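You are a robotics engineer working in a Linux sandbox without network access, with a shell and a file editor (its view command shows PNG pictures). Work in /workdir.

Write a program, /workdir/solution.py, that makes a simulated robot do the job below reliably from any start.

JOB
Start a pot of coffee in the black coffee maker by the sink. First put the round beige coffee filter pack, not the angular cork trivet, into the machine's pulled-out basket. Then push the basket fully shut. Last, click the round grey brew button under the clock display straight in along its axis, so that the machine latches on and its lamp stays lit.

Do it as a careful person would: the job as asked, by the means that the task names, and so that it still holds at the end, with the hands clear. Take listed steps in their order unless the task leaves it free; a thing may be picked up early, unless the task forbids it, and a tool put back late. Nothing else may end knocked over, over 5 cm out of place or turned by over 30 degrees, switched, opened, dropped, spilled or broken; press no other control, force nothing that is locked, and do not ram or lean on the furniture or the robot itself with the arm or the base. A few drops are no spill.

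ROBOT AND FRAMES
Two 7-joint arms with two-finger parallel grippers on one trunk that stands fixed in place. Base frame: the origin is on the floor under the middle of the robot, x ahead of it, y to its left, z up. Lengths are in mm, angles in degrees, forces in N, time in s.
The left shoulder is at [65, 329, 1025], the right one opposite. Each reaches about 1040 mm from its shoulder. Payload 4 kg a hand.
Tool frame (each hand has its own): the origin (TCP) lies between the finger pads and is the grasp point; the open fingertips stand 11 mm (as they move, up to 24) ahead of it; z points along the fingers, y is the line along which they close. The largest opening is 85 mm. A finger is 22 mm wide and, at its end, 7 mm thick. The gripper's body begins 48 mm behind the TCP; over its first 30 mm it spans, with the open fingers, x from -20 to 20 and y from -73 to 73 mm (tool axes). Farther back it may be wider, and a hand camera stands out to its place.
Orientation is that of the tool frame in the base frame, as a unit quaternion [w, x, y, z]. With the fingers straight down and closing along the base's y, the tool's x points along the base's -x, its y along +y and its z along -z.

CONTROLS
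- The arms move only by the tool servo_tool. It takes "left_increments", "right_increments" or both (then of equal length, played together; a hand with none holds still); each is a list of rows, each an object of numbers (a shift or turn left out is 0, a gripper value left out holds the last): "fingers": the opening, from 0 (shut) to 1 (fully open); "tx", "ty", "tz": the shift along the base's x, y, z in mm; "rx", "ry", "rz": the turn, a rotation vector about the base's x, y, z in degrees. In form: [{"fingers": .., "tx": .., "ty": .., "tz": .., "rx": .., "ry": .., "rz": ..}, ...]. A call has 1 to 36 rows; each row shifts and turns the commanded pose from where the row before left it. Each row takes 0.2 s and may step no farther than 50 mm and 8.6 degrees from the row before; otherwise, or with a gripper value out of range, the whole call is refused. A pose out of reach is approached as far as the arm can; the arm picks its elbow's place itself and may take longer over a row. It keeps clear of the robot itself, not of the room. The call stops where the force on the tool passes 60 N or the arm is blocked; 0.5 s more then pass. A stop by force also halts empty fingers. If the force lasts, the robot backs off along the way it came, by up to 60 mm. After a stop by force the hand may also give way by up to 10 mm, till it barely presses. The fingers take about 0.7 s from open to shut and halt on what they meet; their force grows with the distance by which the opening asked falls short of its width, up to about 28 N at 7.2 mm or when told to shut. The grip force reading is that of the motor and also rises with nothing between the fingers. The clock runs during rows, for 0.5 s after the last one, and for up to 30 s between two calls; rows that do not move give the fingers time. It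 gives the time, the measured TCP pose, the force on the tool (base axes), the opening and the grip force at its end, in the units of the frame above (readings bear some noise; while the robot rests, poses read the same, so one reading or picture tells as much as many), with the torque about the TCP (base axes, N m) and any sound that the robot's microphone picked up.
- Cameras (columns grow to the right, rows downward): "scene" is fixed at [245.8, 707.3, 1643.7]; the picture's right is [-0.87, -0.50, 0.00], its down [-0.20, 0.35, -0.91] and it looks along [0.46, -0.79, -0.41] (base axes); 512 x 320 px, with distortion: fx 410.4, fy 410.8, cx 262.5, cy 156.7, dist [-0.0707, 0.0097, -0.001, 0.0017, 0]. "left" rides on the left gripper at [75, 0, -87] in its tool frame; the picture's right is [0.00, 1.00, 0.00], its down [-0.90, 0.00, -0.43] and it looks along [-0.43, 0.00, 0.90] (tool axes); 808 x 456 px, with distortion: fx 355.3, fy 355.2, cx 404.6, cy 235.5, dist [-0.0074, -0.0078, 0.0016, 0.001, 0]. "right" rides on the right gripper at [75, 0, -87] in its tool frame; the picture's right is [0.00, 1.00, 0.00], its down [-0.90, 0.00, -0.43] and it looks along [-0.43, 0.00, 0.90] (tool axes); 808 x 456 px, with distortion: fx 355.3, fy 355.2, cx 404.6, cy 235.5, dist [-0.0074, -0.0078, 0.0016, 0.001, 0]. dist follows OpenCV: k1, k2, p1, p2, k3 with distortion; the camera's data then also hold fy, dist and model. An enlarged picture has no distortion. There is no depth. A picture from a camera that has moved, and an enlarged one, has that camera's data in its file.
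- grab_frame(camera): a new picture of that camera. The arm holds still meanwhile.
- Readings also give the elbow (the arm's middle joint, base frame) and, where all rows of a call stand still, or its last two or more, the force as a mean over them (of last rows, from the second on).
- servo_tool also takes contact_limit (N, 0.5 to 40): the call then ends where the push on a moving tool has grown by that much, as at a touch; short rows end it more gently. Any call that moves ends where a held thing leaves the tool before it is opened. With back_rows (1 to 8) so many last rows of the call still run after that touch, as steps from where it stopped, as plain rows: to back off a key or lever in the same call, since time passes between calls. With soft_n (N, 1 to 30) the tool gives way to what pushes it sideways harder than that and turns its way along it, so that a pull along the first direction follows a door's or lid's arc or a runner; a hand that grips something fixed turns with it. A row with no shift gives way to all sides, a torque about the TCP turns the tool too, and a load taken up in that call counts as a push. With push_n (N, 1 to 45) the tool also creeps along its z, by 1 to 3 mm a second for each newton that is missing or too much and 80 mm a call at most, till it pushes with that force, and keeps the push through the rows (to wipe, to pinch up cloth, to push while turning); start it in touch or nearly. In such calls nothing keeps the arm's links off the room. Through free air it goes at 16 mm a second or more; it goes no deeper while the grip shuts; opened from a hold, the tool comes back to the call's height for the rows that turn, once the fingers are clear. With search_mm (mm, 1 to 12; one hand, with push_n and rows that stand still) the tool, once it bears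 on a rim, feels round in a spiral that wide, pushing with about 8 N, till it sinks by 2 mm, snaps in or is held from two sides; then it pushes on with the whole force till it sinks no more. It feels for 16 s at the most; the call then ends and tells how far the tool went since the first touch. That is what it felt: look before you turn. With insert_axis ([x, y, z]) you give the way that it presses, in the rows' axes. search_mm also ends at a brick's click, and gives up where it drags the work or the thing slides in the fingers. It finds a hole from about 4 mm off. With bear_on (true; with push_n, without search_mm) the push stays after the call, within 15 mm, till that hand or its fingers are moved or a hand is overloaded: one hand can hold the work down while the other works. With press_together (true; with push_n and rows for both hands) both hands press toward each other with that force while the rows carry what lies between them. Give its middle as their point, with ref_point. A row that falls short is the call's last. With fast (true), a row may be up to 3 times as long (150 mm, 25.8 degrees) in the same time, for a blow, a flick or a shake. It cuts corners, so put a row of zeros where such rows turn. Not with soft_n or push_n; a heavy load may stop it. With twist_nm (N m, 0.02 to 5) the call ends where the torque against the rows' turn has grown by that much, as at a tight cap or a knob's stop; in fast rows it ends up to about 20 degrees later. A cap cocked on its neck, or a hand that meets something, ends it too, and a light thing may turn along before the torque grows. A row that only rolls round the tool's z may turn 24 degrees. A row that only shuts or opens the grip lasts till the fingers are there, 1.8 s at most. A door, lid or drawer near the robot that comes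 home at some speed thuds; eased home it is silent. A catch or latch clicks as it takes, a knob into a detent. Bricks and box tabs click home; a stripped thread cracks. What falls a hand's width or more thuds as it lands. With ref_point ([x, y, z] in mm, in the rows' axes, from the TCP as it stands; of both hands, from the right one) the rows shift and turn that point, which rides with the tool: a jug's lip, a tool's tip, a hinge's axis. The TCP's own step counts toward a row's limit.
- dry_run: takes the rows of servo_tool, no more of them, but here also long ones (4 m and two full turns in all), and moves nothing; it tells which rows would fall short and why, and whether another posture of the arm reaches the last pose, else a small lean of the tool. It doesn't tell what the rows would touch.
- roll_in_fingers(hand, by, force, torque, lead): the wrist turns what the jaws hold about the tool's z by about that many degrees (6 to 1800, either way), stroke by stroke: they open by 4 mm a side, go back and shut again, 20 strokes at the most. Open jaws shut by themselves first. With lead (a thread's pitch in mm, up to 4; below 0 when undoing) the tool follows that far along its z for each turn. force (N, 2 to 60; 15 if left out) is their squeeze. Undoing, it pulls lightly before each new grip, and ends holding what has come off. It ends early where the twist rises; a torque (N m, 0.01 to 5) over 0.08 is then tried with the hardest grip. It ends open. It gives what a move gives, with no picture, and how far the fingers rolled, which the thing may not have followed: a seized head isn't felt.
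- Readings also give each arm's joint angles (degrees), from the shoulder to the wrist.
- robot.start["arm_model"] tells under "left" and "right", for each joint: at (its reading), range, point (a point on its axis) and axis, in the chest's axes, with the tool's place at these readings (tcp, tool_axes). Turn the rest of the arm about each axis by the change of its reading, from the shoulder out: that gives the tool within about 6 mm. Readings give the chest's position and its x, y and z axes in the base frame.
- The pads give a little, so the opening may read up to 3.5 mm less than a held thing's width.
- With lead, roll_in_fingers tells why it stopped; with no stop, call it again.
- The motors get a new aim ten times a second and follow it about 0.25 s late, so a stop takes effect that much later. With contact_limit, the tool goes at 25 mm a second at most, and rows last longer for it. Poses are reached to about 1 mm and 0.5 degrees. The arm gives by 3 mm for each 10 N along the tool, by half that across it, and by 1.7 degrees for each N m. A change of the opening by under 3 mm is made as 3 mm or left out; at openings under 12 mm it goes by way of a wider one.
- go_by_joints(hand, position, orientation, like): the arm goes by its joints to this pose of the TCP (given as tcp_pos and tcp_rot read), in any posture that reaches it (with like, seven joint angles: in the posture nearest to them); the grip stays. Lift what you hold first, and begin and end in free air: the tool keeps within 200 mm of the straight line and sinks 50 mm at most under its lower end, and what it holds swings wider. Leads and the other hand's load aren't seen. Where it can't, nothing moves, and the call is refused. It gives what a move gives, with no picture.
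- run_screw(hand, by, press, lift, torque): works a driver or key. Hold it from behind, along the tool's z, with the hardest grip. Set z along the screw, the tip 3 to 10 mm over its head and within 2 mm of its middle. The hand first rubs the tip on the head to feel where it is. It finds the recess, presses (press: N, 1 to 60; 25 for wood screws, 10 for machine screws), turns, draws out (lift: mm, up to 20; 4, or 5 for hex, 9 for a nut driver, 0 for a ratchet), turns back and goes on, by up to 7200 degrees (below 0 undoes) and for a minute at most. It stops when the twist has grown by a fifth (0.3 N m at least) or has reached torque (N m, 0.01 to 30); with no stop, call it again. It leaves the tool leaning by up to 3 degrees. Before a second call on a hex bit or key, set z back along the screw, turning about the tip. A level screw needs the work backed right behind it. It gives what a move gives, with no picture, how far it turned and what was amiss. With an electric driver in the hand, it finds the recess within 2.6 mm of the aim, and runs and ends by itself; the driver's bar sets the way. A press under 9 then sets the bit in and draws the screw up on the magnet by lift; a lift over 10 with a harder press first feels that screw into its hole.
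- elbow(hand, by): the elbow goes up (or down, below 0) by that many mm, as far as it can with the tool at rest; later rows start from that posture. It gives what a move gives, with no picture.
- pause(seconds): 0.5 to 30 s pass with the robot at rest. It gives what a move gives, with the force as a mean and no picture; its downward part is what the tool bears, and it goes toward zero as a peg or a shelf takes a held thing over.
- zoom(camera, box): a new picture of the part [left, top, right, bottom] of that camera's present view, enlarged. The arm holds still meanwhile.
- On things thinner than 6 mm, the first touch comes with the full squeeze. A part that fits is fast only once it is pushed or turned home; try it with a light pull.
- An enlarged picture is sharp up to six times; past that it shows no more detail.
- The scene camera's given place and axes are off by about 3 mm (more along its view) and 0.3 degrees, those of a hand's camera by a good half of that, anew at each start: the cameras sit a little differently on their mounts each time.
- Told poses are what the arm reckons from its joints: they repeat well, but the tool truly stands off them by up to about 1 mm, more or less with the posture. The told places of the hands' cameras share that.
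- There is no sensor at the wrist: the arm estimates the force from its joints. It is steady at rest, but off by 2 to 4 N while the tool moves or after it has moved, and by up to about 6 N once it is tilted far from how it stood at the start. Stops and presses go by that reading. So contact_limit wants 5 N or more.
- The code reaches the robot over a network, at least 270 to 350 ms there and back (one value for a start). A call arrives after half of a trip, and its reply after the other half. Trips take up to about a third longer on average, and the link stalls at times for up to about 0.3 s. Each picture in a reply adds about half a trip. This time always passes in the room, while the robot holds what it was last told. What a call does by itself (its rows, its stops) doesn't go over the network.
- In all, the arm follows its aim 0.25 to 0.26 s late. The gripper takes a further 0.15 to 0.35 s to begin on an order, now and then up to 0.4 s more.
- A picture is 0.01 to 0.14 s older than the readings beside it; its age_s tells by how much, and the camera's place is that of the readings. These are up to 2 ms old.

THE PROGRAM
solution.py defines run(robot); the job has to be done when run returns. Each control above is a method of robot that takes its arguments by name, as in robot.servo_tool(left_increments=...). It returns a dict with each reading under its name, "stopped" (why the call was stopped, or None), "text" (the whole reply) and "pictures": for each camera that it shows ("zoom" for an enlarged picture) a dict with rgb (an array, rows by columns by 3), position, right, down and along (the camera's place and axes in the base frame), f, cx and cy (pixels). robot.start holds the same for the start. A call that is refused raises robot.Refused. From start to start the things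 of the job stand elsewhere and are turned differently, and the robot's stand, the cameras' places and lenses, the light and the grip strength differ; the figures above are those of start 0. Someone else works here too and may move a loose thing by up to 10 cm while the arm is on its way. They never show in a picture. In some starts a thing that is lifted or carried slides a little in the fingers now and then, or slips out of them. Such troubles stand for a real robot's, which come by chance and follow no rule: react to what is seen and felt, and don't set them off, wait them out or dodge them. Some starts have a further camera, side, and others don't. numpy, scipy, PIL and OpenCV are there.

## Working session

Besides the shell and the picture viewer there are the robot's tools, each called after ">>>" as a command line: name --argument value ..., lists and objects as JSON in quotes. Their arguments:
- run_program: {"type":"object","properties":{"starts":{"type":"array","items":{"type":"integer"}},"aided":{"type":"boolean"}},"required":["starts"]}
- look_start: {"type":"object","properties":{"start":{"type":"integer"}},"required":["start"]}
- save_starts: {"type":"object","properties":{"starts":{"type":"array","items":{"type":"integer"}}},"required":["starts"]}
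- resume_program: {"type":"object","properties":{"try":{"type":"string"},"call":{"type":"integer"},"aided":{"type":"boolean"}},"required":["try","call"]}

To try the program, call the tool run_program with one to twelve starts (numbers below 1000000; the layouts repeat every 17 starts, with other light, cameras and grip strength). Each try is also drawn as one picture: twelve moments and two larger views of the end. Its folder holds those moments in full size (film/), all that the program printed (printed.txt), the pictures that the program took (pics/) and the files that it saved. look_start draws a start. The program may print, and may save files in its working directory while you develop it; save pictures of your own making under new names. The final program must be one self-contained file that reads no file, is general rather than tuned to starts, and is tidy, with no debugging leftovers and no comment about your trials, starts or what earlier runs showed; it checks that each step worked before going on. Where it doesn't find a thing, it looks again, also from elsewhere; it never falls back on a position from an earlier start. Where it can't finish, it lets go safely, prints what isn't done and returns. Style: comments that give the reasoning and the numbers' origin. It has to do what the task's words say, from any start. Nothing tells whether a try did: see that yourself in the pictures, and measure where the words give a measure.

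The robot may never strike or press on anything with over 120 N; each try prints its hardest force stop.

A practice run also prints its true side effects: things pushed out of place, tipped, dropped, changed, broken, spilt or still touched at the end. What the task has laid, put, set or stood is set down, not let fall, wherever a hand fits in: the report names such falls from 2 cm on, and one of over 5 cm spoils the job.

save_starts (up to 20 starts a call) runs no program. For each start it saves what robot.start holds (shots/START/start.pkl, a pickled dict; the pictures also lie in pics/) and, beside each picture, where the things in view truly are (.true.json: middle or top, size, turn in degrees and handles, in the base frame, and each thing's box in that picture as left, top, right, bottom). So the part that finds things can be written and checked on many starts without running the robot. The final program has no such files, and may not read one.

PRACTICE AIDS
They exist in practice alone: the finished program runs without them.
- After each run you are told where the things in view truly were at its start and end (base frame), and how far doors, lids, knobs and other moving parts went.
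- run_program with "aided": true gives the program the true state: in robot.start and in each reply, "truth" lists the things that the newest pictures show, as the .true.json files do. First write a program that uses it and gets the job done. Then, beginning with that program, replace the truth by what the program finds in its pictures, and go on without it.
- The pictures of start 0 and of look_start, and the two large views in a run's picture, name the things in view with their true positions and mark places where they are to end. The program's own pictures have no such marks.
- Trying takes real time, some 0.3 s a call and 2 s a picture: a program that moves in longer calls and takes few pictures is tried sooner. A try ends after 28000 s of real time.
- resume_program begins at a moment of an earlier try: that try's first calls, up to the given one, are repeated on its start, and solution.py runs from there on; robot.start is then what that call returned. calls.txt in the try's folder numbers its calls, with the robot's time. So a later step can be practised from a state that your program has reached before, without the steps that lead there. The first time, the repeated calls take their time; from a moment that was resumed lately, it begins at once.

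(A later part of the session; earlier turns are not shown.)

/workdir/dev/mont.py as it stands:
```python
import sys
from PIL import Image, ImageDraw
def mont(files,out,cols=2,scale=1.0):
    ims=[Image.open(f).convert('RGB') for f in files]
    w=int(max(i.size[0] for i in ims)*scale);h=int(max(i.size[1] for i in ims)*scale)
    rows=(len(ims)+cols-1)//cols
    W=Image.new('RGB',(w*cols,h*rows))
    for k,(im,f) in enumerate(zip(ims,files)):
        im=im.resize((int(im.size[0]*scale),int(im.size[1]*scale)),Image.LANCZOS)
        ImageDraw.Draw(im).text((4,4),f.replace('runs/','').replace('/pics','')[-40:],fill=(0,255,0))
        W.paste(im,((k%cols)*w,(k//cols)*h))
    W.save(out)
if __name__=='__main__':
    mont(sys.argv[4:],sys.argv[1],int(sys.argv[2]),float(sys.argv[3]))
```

View /workdir/dev/lamps022.png

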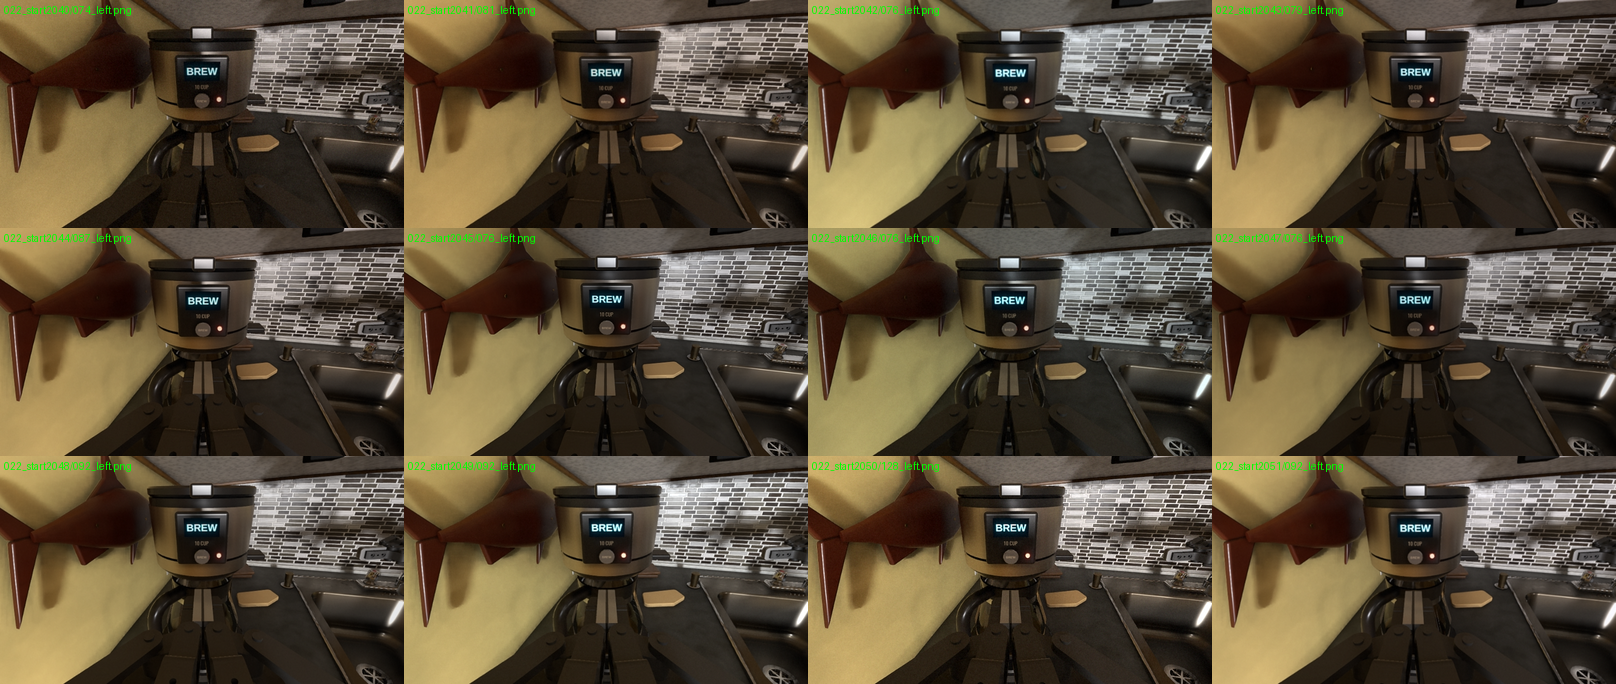

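View /workdir/runs/022_start2050/film.png

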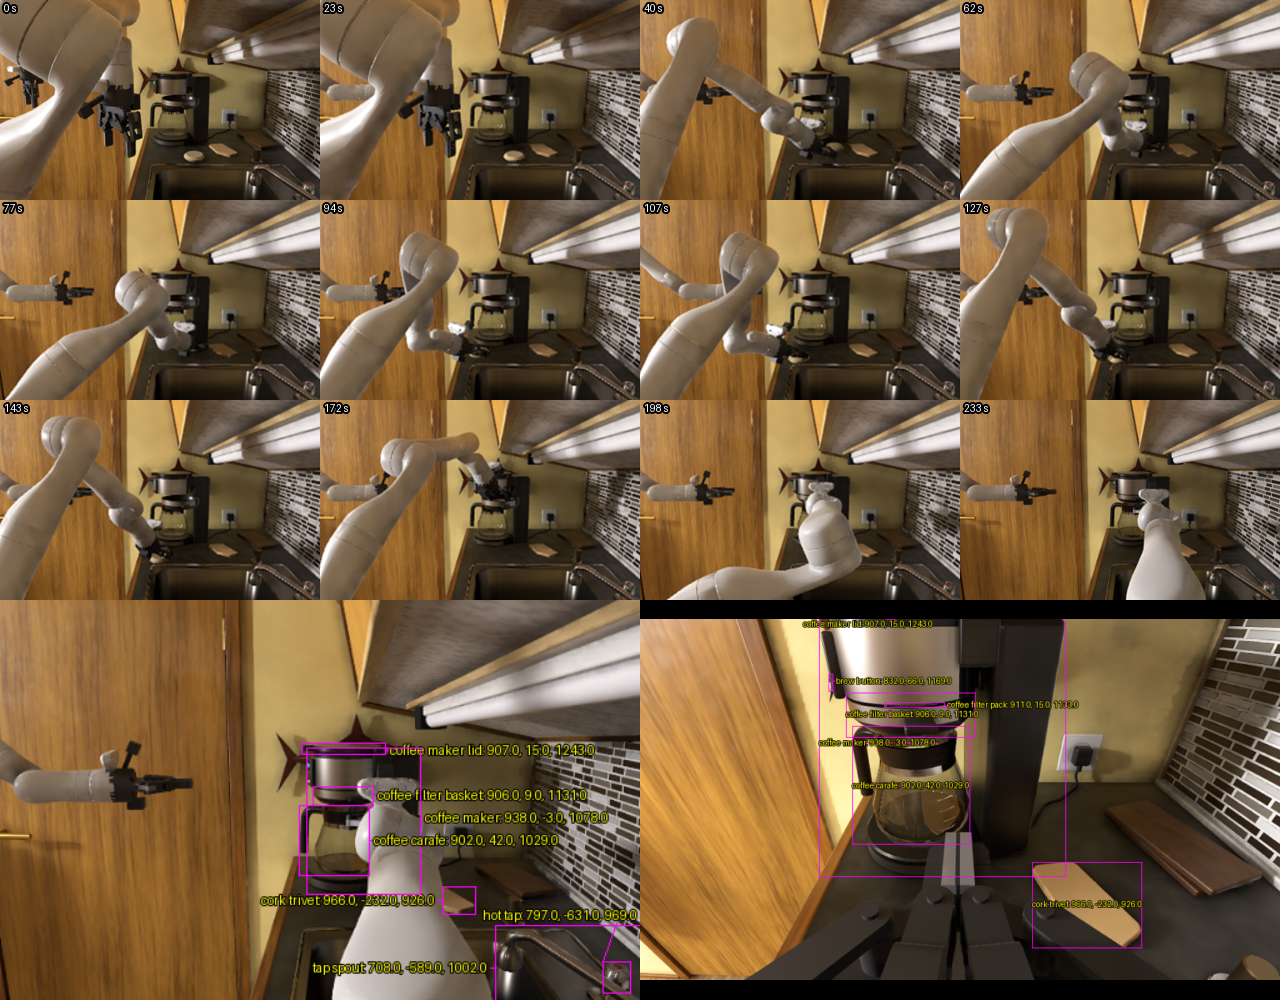

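>>> run_program --starts '[2052,2053,2054,2055,2056,31337,52001,77777,123456,400019,654321,908070]' --aided false

```text
start 2052: the program ran to its end; ended at 143 s after 62 calls; force stops 0; side effects: none; picture: runs/023_start2052/film.png
truly, at the start (base frame, mm): coffee filter pack middle [795.0, -130.0, 930.0], turned 39.0 degrees; inside of the coffee filter basket top [869.0, -138.0, 1124.0], turned -123.0 degrees; coffee filter basket middle [865.0, -144.0, 1131.0], slid to 140.0 (shut 0.0, open 140.0); brew button middle [868.0, 30.0, 1169.0], slid to -0.0 (shut 0.0, open 3.0); tap spout middle [744.0, -624.0, 1002.0], turned to 0.0 degrees (shut 0.0, open 80.0); toilet door middle [608.0, 615.0, 896.0], turned to 0.0 degrees (shut 0.0, open 100.0)
truly, at the end (base frame, mm): coffee filter pack middle [946.0, -19.0, 1133.0], turned 40.0 degrees; coffee filter basket middle [941.0, -27.0, 1131.0], slid to 0.0 (shut 0.0, open 140.0); brew button middle [868.0, 30.0, 1169.0], slid to -0.0 (shut 0.0, open 3.0); cork trivet middle [1002.0, -267.0, 926.0], turned -110.0 degrees; coffee maker lid middle [943.0, -21.0, 1243.0], turned to 0.0 degrees (shut 0.0, open 130.0); coffee maker middle [973.0, -38.0, 1078.0], turned -123.0 degrees; coffee carafe middle [937.0, 6.0, 1029.0], turned -73.0 degrees; tap spout middle [744.0, -624.0, 1002.0], turned to 0.0 degrees (shut 0.0, open 80.0); hot tap middle [832.0, -667.0, 969.0], turned to 0.0 degrees (shut 0.0, open 120.0)
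truly, parts that move: coffee filter basket slides from 0 (shut) to 140 (open) mm: 140 at the start, -0 to 140 on the way, 0 at the end; brew button slides from 0 (shut) to 3 (open) mm: -0 at the start, -0 to 2 on the way, -0 at the end; tap spout turns from 0 (shut) to 80 (open) degrees: 0 at the start, 0 to 0 on the way, 0 at the end; toilet door turns from 0 (shut) to 100 (open) degrees: 0 at the start, 0 to 0 on the way, 0 at the end; coffee maker lid turns from 0 (shut) to 130 (open) degrees: 0 at the start, 0 to 0 on the way, 0 at the end; top sink drawer slides from 0 (shut) to 352 (open) mm: 0 at the start, 0 to 0 on the way, 0 at the end; hot tap turns from 0 (shut) to 120 (open) degrees: 0 at the start, 0 to 0 on the way, 0 at the end
The pack is in the basket, the basket is shut and the lamp is lit.

start 2053: the program ran to its end; ended at 159 s after 72 calls; force stops 0; side effects: none; picture: runs/023_start2053/film.png
truly, at the start (base frame, mm): coffee filter pack middle [731.0, -110.0, 931.0], turned 138.0 degrees; coffee filter basket middle [829.0, -179.0, 1131.0], slid to 140.0 (shut 0.0, open 140.0); toilet door middle [573.0, 580.0, 896.0], turned to 0.0 degrees (shut 0.0, open 100.0); tap spout middle [708.0, -660.0, 1002.0], turned to 0.0 degrees (shut 0.0, open 80.0)
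truly, at the end (base frame, mm): coffee filter pack middle [911.0, -55.0, 1133.0], turned 149.0 degrees; coffee filter basket middle [906.0, -62.0, 1131.0], slid to 0.0 (shut 0.0, open 140.0); brew button middle [832.0, -5.0, 1169.0], slid to -0.0 (shut 0.0, open 3.0); cork trivet middle [966.0, -302.0, 926.0], turned -110.0 degrees; coffee maker lid middle [908.0, -56.0, 1243.0], turned to 0.0 degrees (shut 0.0, open 130.0); coffee maker middle [938.0, -74.0, 1078.0], turned -123.0 degrees; coffee carafe middle [902.0, -29.0, 1029.0], turned -73.0 degrees; tap spout middle [708.0, -660.0, 1002.0], turned to 0.0 degrees (shut 0.0, open 80.0); hot tap middle [797.0, -702.0, 969.0], turned to 0.0 degrees (shut 0.0, open 120.0)
truly, parts that move: coffee filter basket slides from 0 (shut) to 140 (open) mm: 140 at the start, -0 to 140 on the way, 0 at the end; toilet door turns from 0 (shut) to 100 (open) degrees: 0 at the start, 0 to 0 on the way, 0 at the end; tap spout turns from 0 (shut) to 80 (open) degrees: 0 at the start, 0 to 0 on the way, 0 at the end; brew button slides from 0 (shut) to 3 (open) mm: -0 at the start, -0 to 2.3 on the way, -0 at the end; coffee maker lid turns from 0 (shut) to 130 (open) degrees: 0 at the start, 0 to 0 on the way, 0 at the end; top sink drawer slides from 0 (shut) to 352 (open) mm: 0 at the start, 0 to 0 on the way, 0 at the end; hot tap turns from 0 (shut) to 120 (open) degrees: 0 at the start, 0 to 0 on the way, 0 at the end
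Trying again: the pack is no longer where it was.
The pack is in the basket, the basket is shut and the lamp is lit.

start 2054: the program ran to its end; ended at 149 s after 64 calls; force stops 0; side effects: none; picture: runs/023_start2054/film.png
truly, at the start (base frame, mm): coffee filter pack middle [675.0, -96.0, 931.0], turned -28.0 degrees; inside of the coffee filter basket top [798.0, -138.0, 1124.0], turned -123.0 degrees; coffee filter basket middle [794.0, -144.0, 1131.0], slid to 140.0 (shut 0.0, open 140.0); tap spout middle [673.0, -624.0, 1002.0], turned to 0.0 degrees (shut 0.0, open 80.0); toilet door middle [537.0, 615.0, 896.0], turned to 0.0 degrees (shut 0.0, open 100.0)
truly, at the end (base frame, mm): coffee filter pack middle [874.0, -17.0, 1133.0], turned -29.0 degrees; coffee filter basket middle [870.0, -27.0, 1131.0], slid to 0.0 (shut 0.0, open 140.0); brew button middle [797.0, 30.0, 1169.0], slid to -0.0 (shut 0.0, open 3.0); cork trivet middle [931.0, -267.0, 926.0], turned -110.0 degrees; coffee maker lid middle [872.0, -21.0, 1243.0], turned to 0.0 degrees (shut 0.0, open 130.0); coffee maker middle [903.0, -38.0, 1078.0], turned -123.0 degrees; coffee carafe middle [866.0, 6.0, 1029.0], turned -73.0 degrees; tap spout middle [673.0, -624.0, 1002.0], turned to 0.0 degrees (shut 0.0, open 80.0); hot tap middle [762.0, -667.0, 969.0], turned to 0.0 degrees (shut 0.0, open 120.0)
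truly, parts that move: coffee filter basket slides from 0 (shut) to 140 (open) mm: 140 at the start, -0 to 140 on the way, 0 at the end; tap spout turns from 0 (shut) to 80 (open) degrees: 0 at the start, 0 to 0 on the way, 0 at the end; toilet door turns from 0 (shut) to 100 (open) degrees: 0 at the start, 0 to 0 on the way, 0 at the end; coffee maker lid turns from 0 (shut) to 130 (open) degrees: 0 at the start, 0 to 0 on the way, 0 at the end; brew button slides from 0 (shut) to 3 (open) mm: -0 at the start, -0 to 2.1 on the way, -0 at the end; top sink drawer slides from 0 (shut) to 352 (open) mm: 0 at the start, 0 to 0 on the way, 0 at the end; hot tap turns from 0 (shut) to 120 (open) degrees: 0 at the start, 0 to 0 on the way, 0 at the end
The pack is in the basket, the basket is shut and the lamp is lit.

start 2055: the program ran to its end; ended at 148 s after 59 calls; force stops 0; side effects: none; picture: runs/023_start2055/film.png
truly, at the start (base frame, mm): coffee filter pack middle [835.0, -244.0, 930.0], turned -76.0 degrees; inside of the coffee filter basket top [869.0, -138.0, 1124.0], turned -123.0 degrees; coffee filter basket middle [865.0, -144.0, 1131.0], slid to 140.0 (shut 0.0, open 140.0); brew button middle [868.0, 30.0, 1169.0], slid to -0.0 (shut 0.0, open 3.0); toilet door middle [608.0, 615.0, 896.0], turned to 0.0 degrees (shut 0.0, open 100.0)
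truly, at the end (base frame, mm): coffee filter pack middle [948.0, -21.0, 1133.0], turned -74.0 degrees; coffee filter basket middle [941.0, -27.0, 1131.0], slid to 0.0 (shut 0.0, open 140.0); brew button middle [868.0, 30.0, 1169.0], slid to -0.0 (shut 0.0, open 3.0); cork trivet middle [1002.0, -267.0, 926.0], turned -110.0 degrees; coffee maker lid middle [943.0, -21.0, 1243.0], turned to 0.0 degrees (shut 0.0, open 130.0); coffee maker middle [973.0, -38.0, 1078.0], turned -123.0 degrees; coffee carafe middle [937.0, 6.0, 1029.0], turned -73.0 degrees; tap spout middle [744.0, -624.0, 1002.0], turned to 0.0 degrees (shut 0.0, open 80.0); hot tap middle [832.0, -667.0, 969.0], turned to 0.0 degrees (shut 0.0, open 120.0)
truly, parts that move: coffee filter basket slides from 0 (shut) to 140 (open) mm: 140 at the start, -0 to 140 on the way, 0 at the end; brew button slides from 0 (shut) to 3 (open) mm: -0 at the start, -0 to 2.7 on the way, -0 at the end; toilet door turns from 0 (shut) to 100 (open) degrees: 0 at the start, 0 to 0 on the way, 0 at the end; coffee maker lid turns from 0 (shut) to 130 (open) degrees: 0 at the start, 0 to 0 on the way, 0 at the end; top sink drawer slides from 0 (shut) to 352 (open) mm: 0 at the start, 0 to 0 on the way, 0 at the end; tap spout turns from 0 (shut) to 80 (open) degrees: 0 at the start, 0 to 0 on the way, 0 at the end; hot tap turns from 0 (shut) to 120 (open) degrees: 0 at the start, 0 to 0 on the way, 0 at the end
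The pack is in the basket, the basket is shut and the lamp is lit.

start 2056: the program ran to its end; ended at 176 s after 73 calls; force stops 0; side effects: none; picture: runs/023_start2056/film.png
truly, at the start (base frame, mm): coffee filter pack middle [762.0, -148.0, 930.0], turned 74.0 degrees; inside of the coffee filter basket top [834.0, -102.0, 1124.0], turned -123.0 degrees; coffee filter basket middle [829.0, -109.0, 1131.0], slid to 140.0 (shut 0.0, open 140.0); tap spout middle [708.0, -589.0, 1002.0], turned to 0.0 degrees (shut 0.0, open 80.0); toilet door middle [573.0, 651.0, 896.0], turned to 0.0 degrees (shut 0.0, open 100.0); hot tap middle [797.0, -631.0, 969.0], turned to 0.0 degrees (shut 0.0, open 120.0)
truly, at the end (base frame, mm): coffee filter pack middle [921.0, 22.0, 1133.0], turned 73.0 degrees; coffee filter basket middle [914.0, 21.0, 1131.0], slid to 0.0 (shut 0.0, open 140.0); brew button middle [843.0, 81.0, 1169.0], slid to -0.0 (shut 0.0, open 3.0); coffee maker lid middle [916.0, 26.0, 1243.0], turned to 0.2 degrees (shut 0.0, open 130.0); coffee maker middle [946.0, 8.0, 1078.0], turned -126.0 degrees; coffee carafe middle [912.0, 55.0, 1029.0], turned -76.0 degrees; cork trivet middle [966.0, -232.0, 926.0], turned -110.0 degrees; coffee maker cord middle [1160.0, -86.0, 927.0]; top sink drawer middle [891.0, -54.0, 716.0], slid to 0.0 (shut 0.0, open 352.0); teak pot stand middle [1177.0, -287.0, 936.0], turned -118.0 degrees; teak pot stand middle [1181.0, -283.0, 925.0], turned -123.0 degrees
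truly, parts that move: coffee filter basket slides from 0 (shut) to 140 (open) mm: 140 at the start, -0 to 140 on the way, 0 at the end; tap spout turns from 0 (shut) to 80 (open) degrees: 0 at the start, 0 to 0 on the way, 0 at the end; toilet door turns from 0 (shut) to 100 (open) degrees: 0 at the start, 0 to 0 on the way, 0 at the end; hot tap turns from 0 (shut) to 120 (open) degrees: 0 at the start, 0 to 0 on the way, 0 at the end; coffee maker lid turns from 0 (shut) to 130 (open) degrees: 0 at the start, 0 to 0.2 on the way, 0.2 at the end; brew button slides from 0 (shut) to 3 (open) mm: -0 at the start, -0 to -0 on the way, -0 at the end; top sink drawer slides from 0 (shut) to 352 (open) mm: 0 at the start, 0 to 0 on the way, 0 at the end
Stopped: the basket still stands out by 6 mm. Not done: push the basket shut; switch the machine on.

start 31337: the program ran to its end; ended at 134 s after 56 calls; force stops 0; side effects: none; picture: runs/023_start31337/film.png
truly, at the start (base frame, mm): coffee filter pack middle [780.0, -145.0, 930.0], turned 24.0 degrees; coffee filter basket middle [865.0, -144.0, 1131.0], slid to 140.0 (shut 0.0, open 140.0); toilet door middle [608.0, 615.0, 896.0], turned to 0.0 degrees (shut 0.0, open 100.0)
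truly, at the end (base frame, mm): coffee filter pack middle [945.0, -18.0, 1133.0], turned 23.0 degrees; coffee filter basket middle [941.0, -27.0, 1131.0], slid to 0.0 (shut 0.0, open 140.0); brew button middle [868.0, 30.0, 1169.0], slid to -0.0 (shut 0.0, open 3.0); cork trivet middle [1002.0, -267.0, 926.0], turned -110.0 degrees; coffee maker lid middle [943.0, -21.0, 1243.0], turned to 0.0 degrees (shut 0.0, open 130.0); coffee maker middle [973.0, -38.0, 1078.0], turned -123.0 degrees; coffee carafe middle [937.0, 6.0, 1029.0], turned -73.0 degrees; tap spout middle [744.0, -624.0, 1002.0], turned to 0.0 degrees (shut 0.0, open 80.0); hot tap middle [832.0, -667.0, 969.0], turned to 0.0 degrees (shut 0.0, open 120.0)
truly, parts that move: coffee filter basket slides from 0 (shut) to 140 (open) mm: 140 at the start, -0 to 140 on the way, 0 at the end; toilet door turns from 0 (shut) to 100 (open) degrees: 0 at the start, 0 to 0 on the way, 0 at the end; brew button slides from 0 (shut) to 3 (open) mm: -0 at the start, -0 to 2.4 on the way, -0 at the end; coffee maker lid turns from 0 (shut) to 130 (open) degrees: 0 at the start, 0 to 0 on the way, 0 at the end; top sink drawer slides from 0 (shut) to 352 (open) mm: 0 at the start, 0 to 0 on the way, 0 at the end; tap spout turns from 0 (shut) to 80 (open) degrees: 0 at the start, 0 to 0 on the way, 0 at the end; hot tap turns from 0 (shut) to 120 (open) degrees: 0 at the start, 0 to 0 on the way, 0 at the end
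The pack is in the basket, the basket is shut and the lamp is lit.

start 52001: the program ran to its end; ended at 134 s after 58 calls; force stops 0; side effects: none; picture: runs/023_start52001/film.png
truly, at the start (base frame, mm): coffee filter pack middle [835.0, -244.0, 930.0], turned -76.0 degrees; coffee filter basket middle [865.0, -144.0, 1131.0], slid to 140.0 (shut 0.0, open 140.0); brew button middle [868.0, 30.0, 1169.0], slid to -0.0 (shut 0.0, open 3.0); tap spout middle [744.0, -624.0, 1002.0], turned to 0.0 degrees (shut 0.0, open 80.0); toilet door middle [608.0, 615.0, 896.0], turned to 0.0 degrees (shut 0.0, open 100.0)
truly, at the end (base frame, mm): coffee filter pack middle [948.0, -18.0, 1133.0], turned -75.0 degrees; coffee filter basket middle [941.0, -27.0, 1131.0], slid to 0.0 (shut 0.0, open 140.0); brew button middle [868.0, 30.0, 1169.0], slid to -0.0 (shut 0.0, open 3.0); cork trivet middle [1002.0, -267.0, 926.0], turned -110.0 degrees; coffee maker lid middle [943.0, -21.0, 1243.0], turned to 0.0 degrees (shut 0.0, open 130.0); coffee maker middle [973.0, -38.0, 1078.0], turned -123.0 degrees; coffee carafe middle [937.0, 6.0, 1029.0], turned -73.0 degrees; tap spout middle [744.0, -624.0, 1002.0], turned to 0.0 degrees (shut 0.0, open 80.0); hot tap middle [832.0, -667.0, 969.0], turned to 0.0 degrees (shut 0.0, open 120.0)
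truly, parts that move: coffee filter basket slides from 0 (shut) to 140 (open) mm: 140 at the start, -0 to 140 on the way, 0 at the end; brew button slides from 0 (shut) to 3 (open) mm: -0 at the start, -0 to 2.6 on the way, -0 at the end; tap spout turns from 0 (shut) to 80 (open) degrees: 0 at the start, 0 to 0 on the way, 0 at the end; toilet door turns from 0 (shut) to 100 (open) degrees: 0 at the start, 0 to 0 on the way, 0 at the end; coffee maker lid turns from 0 (shut) to 130 (open) degrees: 0 at the start, 0 to 0 on the way, 0 at the end; top sink drawer slides from 0 (shut) to 352 (open) mm: 0 at the start, 0 to 0 on the way, 0 at the end; hot tap turns from 0 (shut) to 120 (open) degrees: 0 at the start, 0 to 0 on the way, 0 at the end
The pack is in the basket, the basket is shut and the lamp is lit.

start 77777: the program ran to its end; ended at 134 s after 58 calls; force stops 0; side effects: none; picture: runs/023_start77777/film.png
truly, at the start (base frame, mm): coffee filter pack middle [763.0, -175.0, 930.0], turned 136.0 degrees; inside of the coffee filter basket top [834.0, -102.0, 1124.0], turned -123.0 degrees; coffee filter basket middle [829.0, -109.0, 1131.0], slid to 140.0 (shut 0.0, open 140.0); brew button middle [832.0, 66.0, 1169.0], slid to -0.0 (shut 0.0, open 3.0); tap spout middle [708.0, -589.0, 1002.0], turned to 0.0 degrees (shut 0.0, open 80.0); toilet door middle [573.0, 651.0, 896.0], turned to 0.0 degrees (shut 0.0, open 100.0)
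truly, at the end (base frame, mm): coffee filter pack middle [911.0, 16.0, 1133.0], turned 141.0 degrees; coffee filter basket middle [906.0, 9.0, 1131.0], slid to 0.0 (shut 0.0, open 140.0); brew button middle [832.0, 66.0, 1169.0], slid to -0.0 (shut 0.0, open 3.0); cork trivet middle [966.0, -232.0, 926.0], turned -110.0 degrees; coffee maker lid middle [907.0, 15.0, 1243.0], turned to 0.0 degrees (shut 0.0, open 130.0); coffee maker middle [938.0, -3.0, 1078.0], turned -123.0 degrees; coffee carafe middle [902.0, 42.0, 1029.0], turned -73.0 degrees; tap spout middle [708.0, -589.0, 1002.0], turned to 0.0 degrees (shut 0.0, open 80.0); hot tap middle [797.0, -631.0, 969.0], turned to 0.0 degrees (shut 0.0, open 120.0)
truly, parts that move: coffee filter basket slides from 0 (shut) to 140 (open) mm: 140 at the start, -0 to 140 on the way, 0 at the end; brew button slides from 0 (shut) to 3 (open) mm: -0 at the start, -0 to 2.6 on the way, -0 at the end; tap spout turns from 0 (shut) to 80 (open) degrees: 0 at the start, 0 to 0 on the way, 0 at the end; toilet door turns from 0 (shut) to 100 (open) degrees: 0 at the start, 0 to 0 on the way, 0 at the end; coffee maker lid turns from 0 (shut) to 130 (open) degrees: 0 at the start, 0 to 0 on the way, 0 at the end; top sink drawer slides from 0 (shut) to 352 (open) mm: 0 at the start, 0 to 0 on the way, 0 at the end; hot tap turns from 0 (shut) to 120 (open) degrees: 0 at the start, 0 to 0 on the way, 0 at the end
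The pack is in the basket, the basket is shut and the lamp is lit.

start 123456: the program ran to its end; ended at 142 s after 60 calls; force stops 0; side effects: none; picture: runs/023_start123456/film.png
truly, at the start (base frame, mm): coffee filter pack middle [763.0, -175.0, 930.0], turned 136.0 degrees; inside of the coffee filter basket top [834.0, -102.0, 1124.0], turned -123.0 degrees; coffee filter basket middle [829.0, -109.0, 1131.0], slid to 140.0 (shut 0.0, open 140.0); brew button middle [832.0, 66.0, 1169.0], slid to -0.0 (shut 0.0, open 3.0); tap spout middle [708.0, -589.0, 1002.0], turned to 0.0 degrees (shut 0.0, open 80.0); toilet door middle [573.0, 651.0, 896.0], turned to 0.0 degrees (shut 0.0, open 100.0)
truly, at the end (base frame, mm): coffee filter pack middle [911.0, 16.0, 1133.0], turned 149.0 degrees; coffee filter basket middle [906.0, 9.0, 1131.0], slid to 0.0 (shut 0.0, open 140.0); brew button middle [832.0, 66.0, 1169.0], slid to -0.0 (shut 0.0, open 3.0); cork trivet middle [966.0, -232.0, 926.0], turned -110.0 degrees; coffee maker lid middle [907.0, 15.0, 1243.0], turned to 0.0 degrees (shut 0.0, open 130.0); coffee maker middle [938.0, -3.0, 1078.0], turned -123.0 degrees; coffee carafe middle [902.0, 42.0, 1029.0], turned -73.0 degrees; tap spout middle [708.0, -589.0, 1002.0], turned to 0.0 degrees (shut 0.0, open 80.0); hot tap middle [797.0, -631.0, 969.0], turned to 0.0 degrees (shut 0.0, open 120.0)
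truly, parts that move: coffee filter basket slides from 0 (shut) to 140 (open) mm: 140 at the start, -0 to 140 on the way, 0 at the end; brew button slides from 0 (shut) to 3 (open) mm: -0 at the start, -0 to 2.1 on the way, -0 at the end; tap spout turns from 0 (shut) to 80 (open) degrees: 0 at the start, 0 to 0 on the way, 0 at the end; toilet door turns from 0 (shut) to 100 (open) degrees: 0 at the start, 0 to 0 on the way, 0 at the end; coffee maker lid turns from 0 (shut) to 130 (open) degrees: 0 at the start, 0 to 0 on the way, 0 at the end; top sink drawer slides from 0 (shut) to 352 (open) mm: 0 at the start, 0 to 0 on the way, 0 at the end; hot tap turns from 0 (shut) to 120 (open) degrees: 0 at the start, 0 to 0 on the way, 0 at the end
The pack is in the basket, the basket is shut and the lamp is lit.

start 400019: the program ran to its end; ended at 135 s after 57 calls; force stops 0; side effects: none; picture: runs/023_start400019/film.png
truly, at the start (base frame, mm): coffee filter pack middle [716.0, -128.0, 931.0], turned -44.0 degrees; inside of the coffee filter basket top [834.0, -173.0, 1124.0], turned -123.0 degrees; coffee filter basket middle [829.0, -179.0, 1131.0], slid to 140.0 (shut 0.0, open 140.0); brew button middle [832.0, -5.0, 1169.0], slid to -0.0 (shut 0.0, open 3.0); toilet door middle [573.0, 580.0, 896.0], turned to 0.0 degrees (shut 0.0, open 100.0); tap spout middle [708.0, -660.0, 1002.0], turned to 0.0 degrees (shut 0.0, open 80.0)
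truly, at the end (base frame, mm): coffee filter pack middle [912.0, -53.0, 1133.0], turned -44.0 degrees; coffee filter basket middle [906.0, -62.0, 1131.0], slid to 0.0 (shut 0.0, open 140.0); brew button middle [832.0, -5.0, 1169.0], slid to -0.0 (shut 0.0, open 3.0); cork trivet middle [966.0, -302.0, 926.0], turned -110.0 degrees; coffee maker lid middle [907.0, -56.0, 1243.0], turned to 0.0 degrees (shut 0.0, open 130.0); coffee maker middle [938.0, -74.0, 1078.0], turned -123.0 degrees; coffee carafe middle [902.0, -29.0, 1029.0], turned -73.0 degrees; tap spout middle [708.0, -660.0, 1002.0], turned to 0.0 degrees (shut 0.0, open 80.0); hot tap middle [797.0, -702.0, 969.0], turned to 0.0 degrees (shut 0.0, open 120.0)
truly, parts that move: coffee filter basket slides from 0 (shut) to 140 (open) mm: 140 at the start, -0 to 140 on the way, 0 at the end; brew button slides from 0 (shut) to 3 (open) mm: -0 at the start, -0 to 2.2 on the way, -0 at the end; toilet door turns from 0 (shut) to 100 (open) degrees: 0 at the start, 0 to 0 on the way, 0 at the end; tap spout turns from 0 (shut) to 80 (open) degrees: 0 at the start, 0 to 0 on the way, 0 at the end; coffee maker lid turns from 0 (shut) to 130 (open) degrees: 0 at the start, 0 to 0 on the way, 0 at the end; top sink drawer slides from 0 (shut) to 352 (open) mm: 0 at the start, 0 to 0 on the way, 0 at the end; hot tap turns from 0 (shut) to 120 (open) degrees: 0 at the start, 0 to 0 on the way, 0 at the end
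The pack is in the basket, the basket is shut and the lamp is lit.

start 654321: the program ran to its end; ended at 142 s after 60 calls; force stops 0; side effects: none; picture: runs/023_start654321/film.png
truly, at the start (base frame, mm): coffee filter pack middle [740.0, -127.0, 930.0], turned 179.0 degrees; inside of the coffee filter basket top [834.0, -102.0, 1124.0], turned -123.0 degrees; coffee filter basket middle [829.0, -109.0, 1131.0], slid to 140.0 (shut 0.0, open 140.0); brew button middle [832.0, 66.0, 1169.0], slid to -0.0 (shut 0.0, open 3.0); tap spout middle [708.0, -589.0, 1002.0], turned to 0.0 degrees (shut 0.0, open 80.0); toilet door middle [573.0, 651.0, 896.0], turned to 0.0 degrees (shut 0.0, open 100.0)
truly, at the end (base frame, mm): coffee filter pack middle [905.0, 20.0, 1133.0], turned 180.0 degrees; coffee filter basket middle [906.0, 9.0, 1131.0], slid to 0.0 (shut 0.0, open 140.0); brew button middle [832.0, 66.0, 1169.0], slid to -0.0 (shut 0.0, open 3.0); coffee maker lid middle [907.0, 15.0, 1243.0], turned to 0.0 degrees (shut 0.0, open 130.0); cork trivet middle [966.0, -232.0, 926.0], turned -110.0 degrees; coffee maker middle [938.0, -3.0, 1078.0], turned -123.0 degrees; coffee carafe middle [902.0, 42.0, 1029.0], turned -73.0 degrees; tap spout middle [708.0, -589.0, 1002.0], turned to 0.0 degrees (shut 0.0, open 80.0); hot tap middle [797.0, -631.0, 969.0], turned to 0.0 degrees (shut 0.0, open 120.0)
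truly, parts that move: coffee filter basket slides from 0 (shut) to 140 (open) mm: 140 at the start, -0 to 140 on the way, 0 at the end; brew button slides from 0 (shut) to 3 (open) mm: -0 at the start, -0 to 1.9 on the way, -0 at the end; tap spout turns from 0 (shut) to 80 (open) degrees: 0 at the start, 0 to 0 on the way, 0 at the end; toilet door turns from 0 (shut) to 100 (open) degrees: 0 at the start, 0 to 0 on the way, 0 at the end; coffee maker lid turns from 0 (shut) to 130 (open) degrees: 0 at the start, 0 to 0 on the way, 0 at the end; top sink drawer slides from 0 (shut) to 352 (open) mm: 0 at the start, 0 to 0 on the way, 0 at the end; hot tap turns from 0 (shut) to 120 (open) degrees: 0 at the start, 0 to 0 on the way, 0 at the end
The pack is in the basket, the basket is shut and the lamp is lit.

start 908070: the program ran to its end; ended at 147 s after 58 calls; force stops 0; side effects: none; picture: runs/023_start908070/film.png
truly, at the start (base frame, mm): coffee filter pack middle [835.0, -244.0, 930.0], turned -76.0 degrees; inside of the coffee filter basket top [869.0, -138.0, 1124.0], turned -123.0 degrees; coffee filter basket middle [865.0, -144.0, 1131.0], slid to 140.0 (shut 0.0, open 140.0); brew button middle [868.0, 30.0, 1169.0], slid to -0.0 (shut 0.0, open 3.0); toilet door middle [608.0, 615.0, 896.0], turned to 0.0 degrees (shut 0.0, open 100.0)
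truly, at the end (base frame, mm): coffee filter pack middle [945.0, -21.0, 1133.0], turned -87.0 degrees; coffee filter basket middle [941.0, -27.0, 1131.0], slid to 0.0 (shut 0.0, open 140.0); brew button middle [868.0, 30.0, 1169.0], slid to -0.0 (shut 0.0, open 3.0); cork trivet middle [1002.0, -267.0, 926.0], turned -110.0 degrees; coffee maker lid middle [943.0, -21.0, 1243.0], turned to 0.0 degrees (shut 0.0, open 130.0); coffee maker middle [973.0, -38.0, 1078.0], turned -123.0 degrees; coffee carafe middle [937.0, 6.0, 1029.0], turned -73.0 degrees; tap spout middle [744.0, -624.0, 1002.0], turned to 0.0 degrees (shut 0.0, open 80.0); hot tap middle [832.0, -667.0, 969.0], turned to 0.0 degrees (shut 0.0, open 120.0)
truly, parts that move: coffee filter basket slides from 0 (shut) to 140 (open) mm: 140 at the start, -0 to 140 on the way, 0 at the end; brew button slides from 0 (shut) to 3 (open) mm: -0 at the start, -0 to 2.7 on the way, -0 at the end; toilet door turns from 0 (shut) to 100 (open) degrees: 0 at the start, 0 to 0 on the way, 0 at the end; coffee maker lid turns from 0 (shut) to 130 (open) degrees: 0 at the start, 0 to 0 on the way, 0 at the end; top sink drawer slides from 0 (shut) to 352 (open) mm: 0 at the start, 0 to 0 on the way, 0 at the end; tap spout turns from 0 (shut) to 80 (open) degrees: 0 at the start, 0 to 0 on the way, 0 at the end; hot tap turns from 0 (shut) to 120 (open) degrees: 0 at the start, 0 to 0 on the way, 0 at the end
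The pack is in the basket, the basket is shut and the lamp is lit.
```

```bash
cd /workdir && ls runs/023_start2056/pics | grep png | tr '\n' ' '; echo; tail -32 runs/023_start2056/calls.txt; python dev/mont.py dev/f2056.png 2 1.0 $(ls runs/023_start2056/pics/*_left.png | tail -4); ls dev; cat $(ls runs/023_start2056/pics/*_left.json | tail -1)
```

```text
000_left.png 000_right.png 000_scene.png 004_left.png 006_left.png 009_left.png 011_left.png 017_right.png 020_right.png 022_right.png 025_right.png 039_right.png 043_right.png 054_right.png 068_left.png 077_left.png 085_left.png 093_left.png 
42 90.2 s servo_tool
43 91.8 s go_by_joints
44 94.0 s servo_tool
45 96.9 s servo_tool
46 98.2 s servo_tool
47 106.2 s servo_tool
48 107.3 s servo_tool
49 112.3 s servo_tool
50 114.2 s servo_tool
51 116.0 s servo_tool
52 116.4 s grab_frame
53 117.8 s servo_tool
54 125.8 s servo_tool
55 129.3 s servo_tool
56 131.4 s servo_tool
57 132.5 s servo_tool
58 133.5 s servo_tool
59 133.9 s grab_frame
60 135.1 s servo_tool
61 143.2 s servo_tool
62 148.4 s servo_tool
63 150.2 s servo_tool
64 151.3 s servo_tool
65 151.6 s grab_frame
66 153.1 s servo_tool
67 161.1 s servo_tool
68 167.8 s servo_tool
69 169.6 s servo_tool
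70 170.7 s servo_tool
71 171.0 s grab_frame
72 174.1 s servo_tool
73 175.9 s servo_tool
a.png
b.png
ed.py
edit1.py
f2056.png
harness.py
held.py
joints.py
lamps021.png
lamps022.png
lib0.py
m.png
m0.png
m1.png
m1.py
m2.py
m3.py
main.py
mk.py
mont.py
short.py
sol_v1.py
sol_v2.py
sol_v3.py
sol_v4.py
sol_v5_dbg.py
sum.py
t1.py
t2.py
t3.py
t4.py
t5.py
t6.py
t7.py
t8.py
t9.py
util.py
{"position": [639.7, 204.8, 1244.6], "right": [-0.5285, -0.8488, 0.0029], "down": [-0.37, 0.2274, -0.9008], "along": [0.764, -0.4772, -0.4343], "f": 355.3, "cx": 404.6, "cy": 235.5, "fy": 355.2, "dist": [-0.0074, -0.0078, 0.0016, 0.001, 0], "model": "radial", "age_s": 0.092}
```

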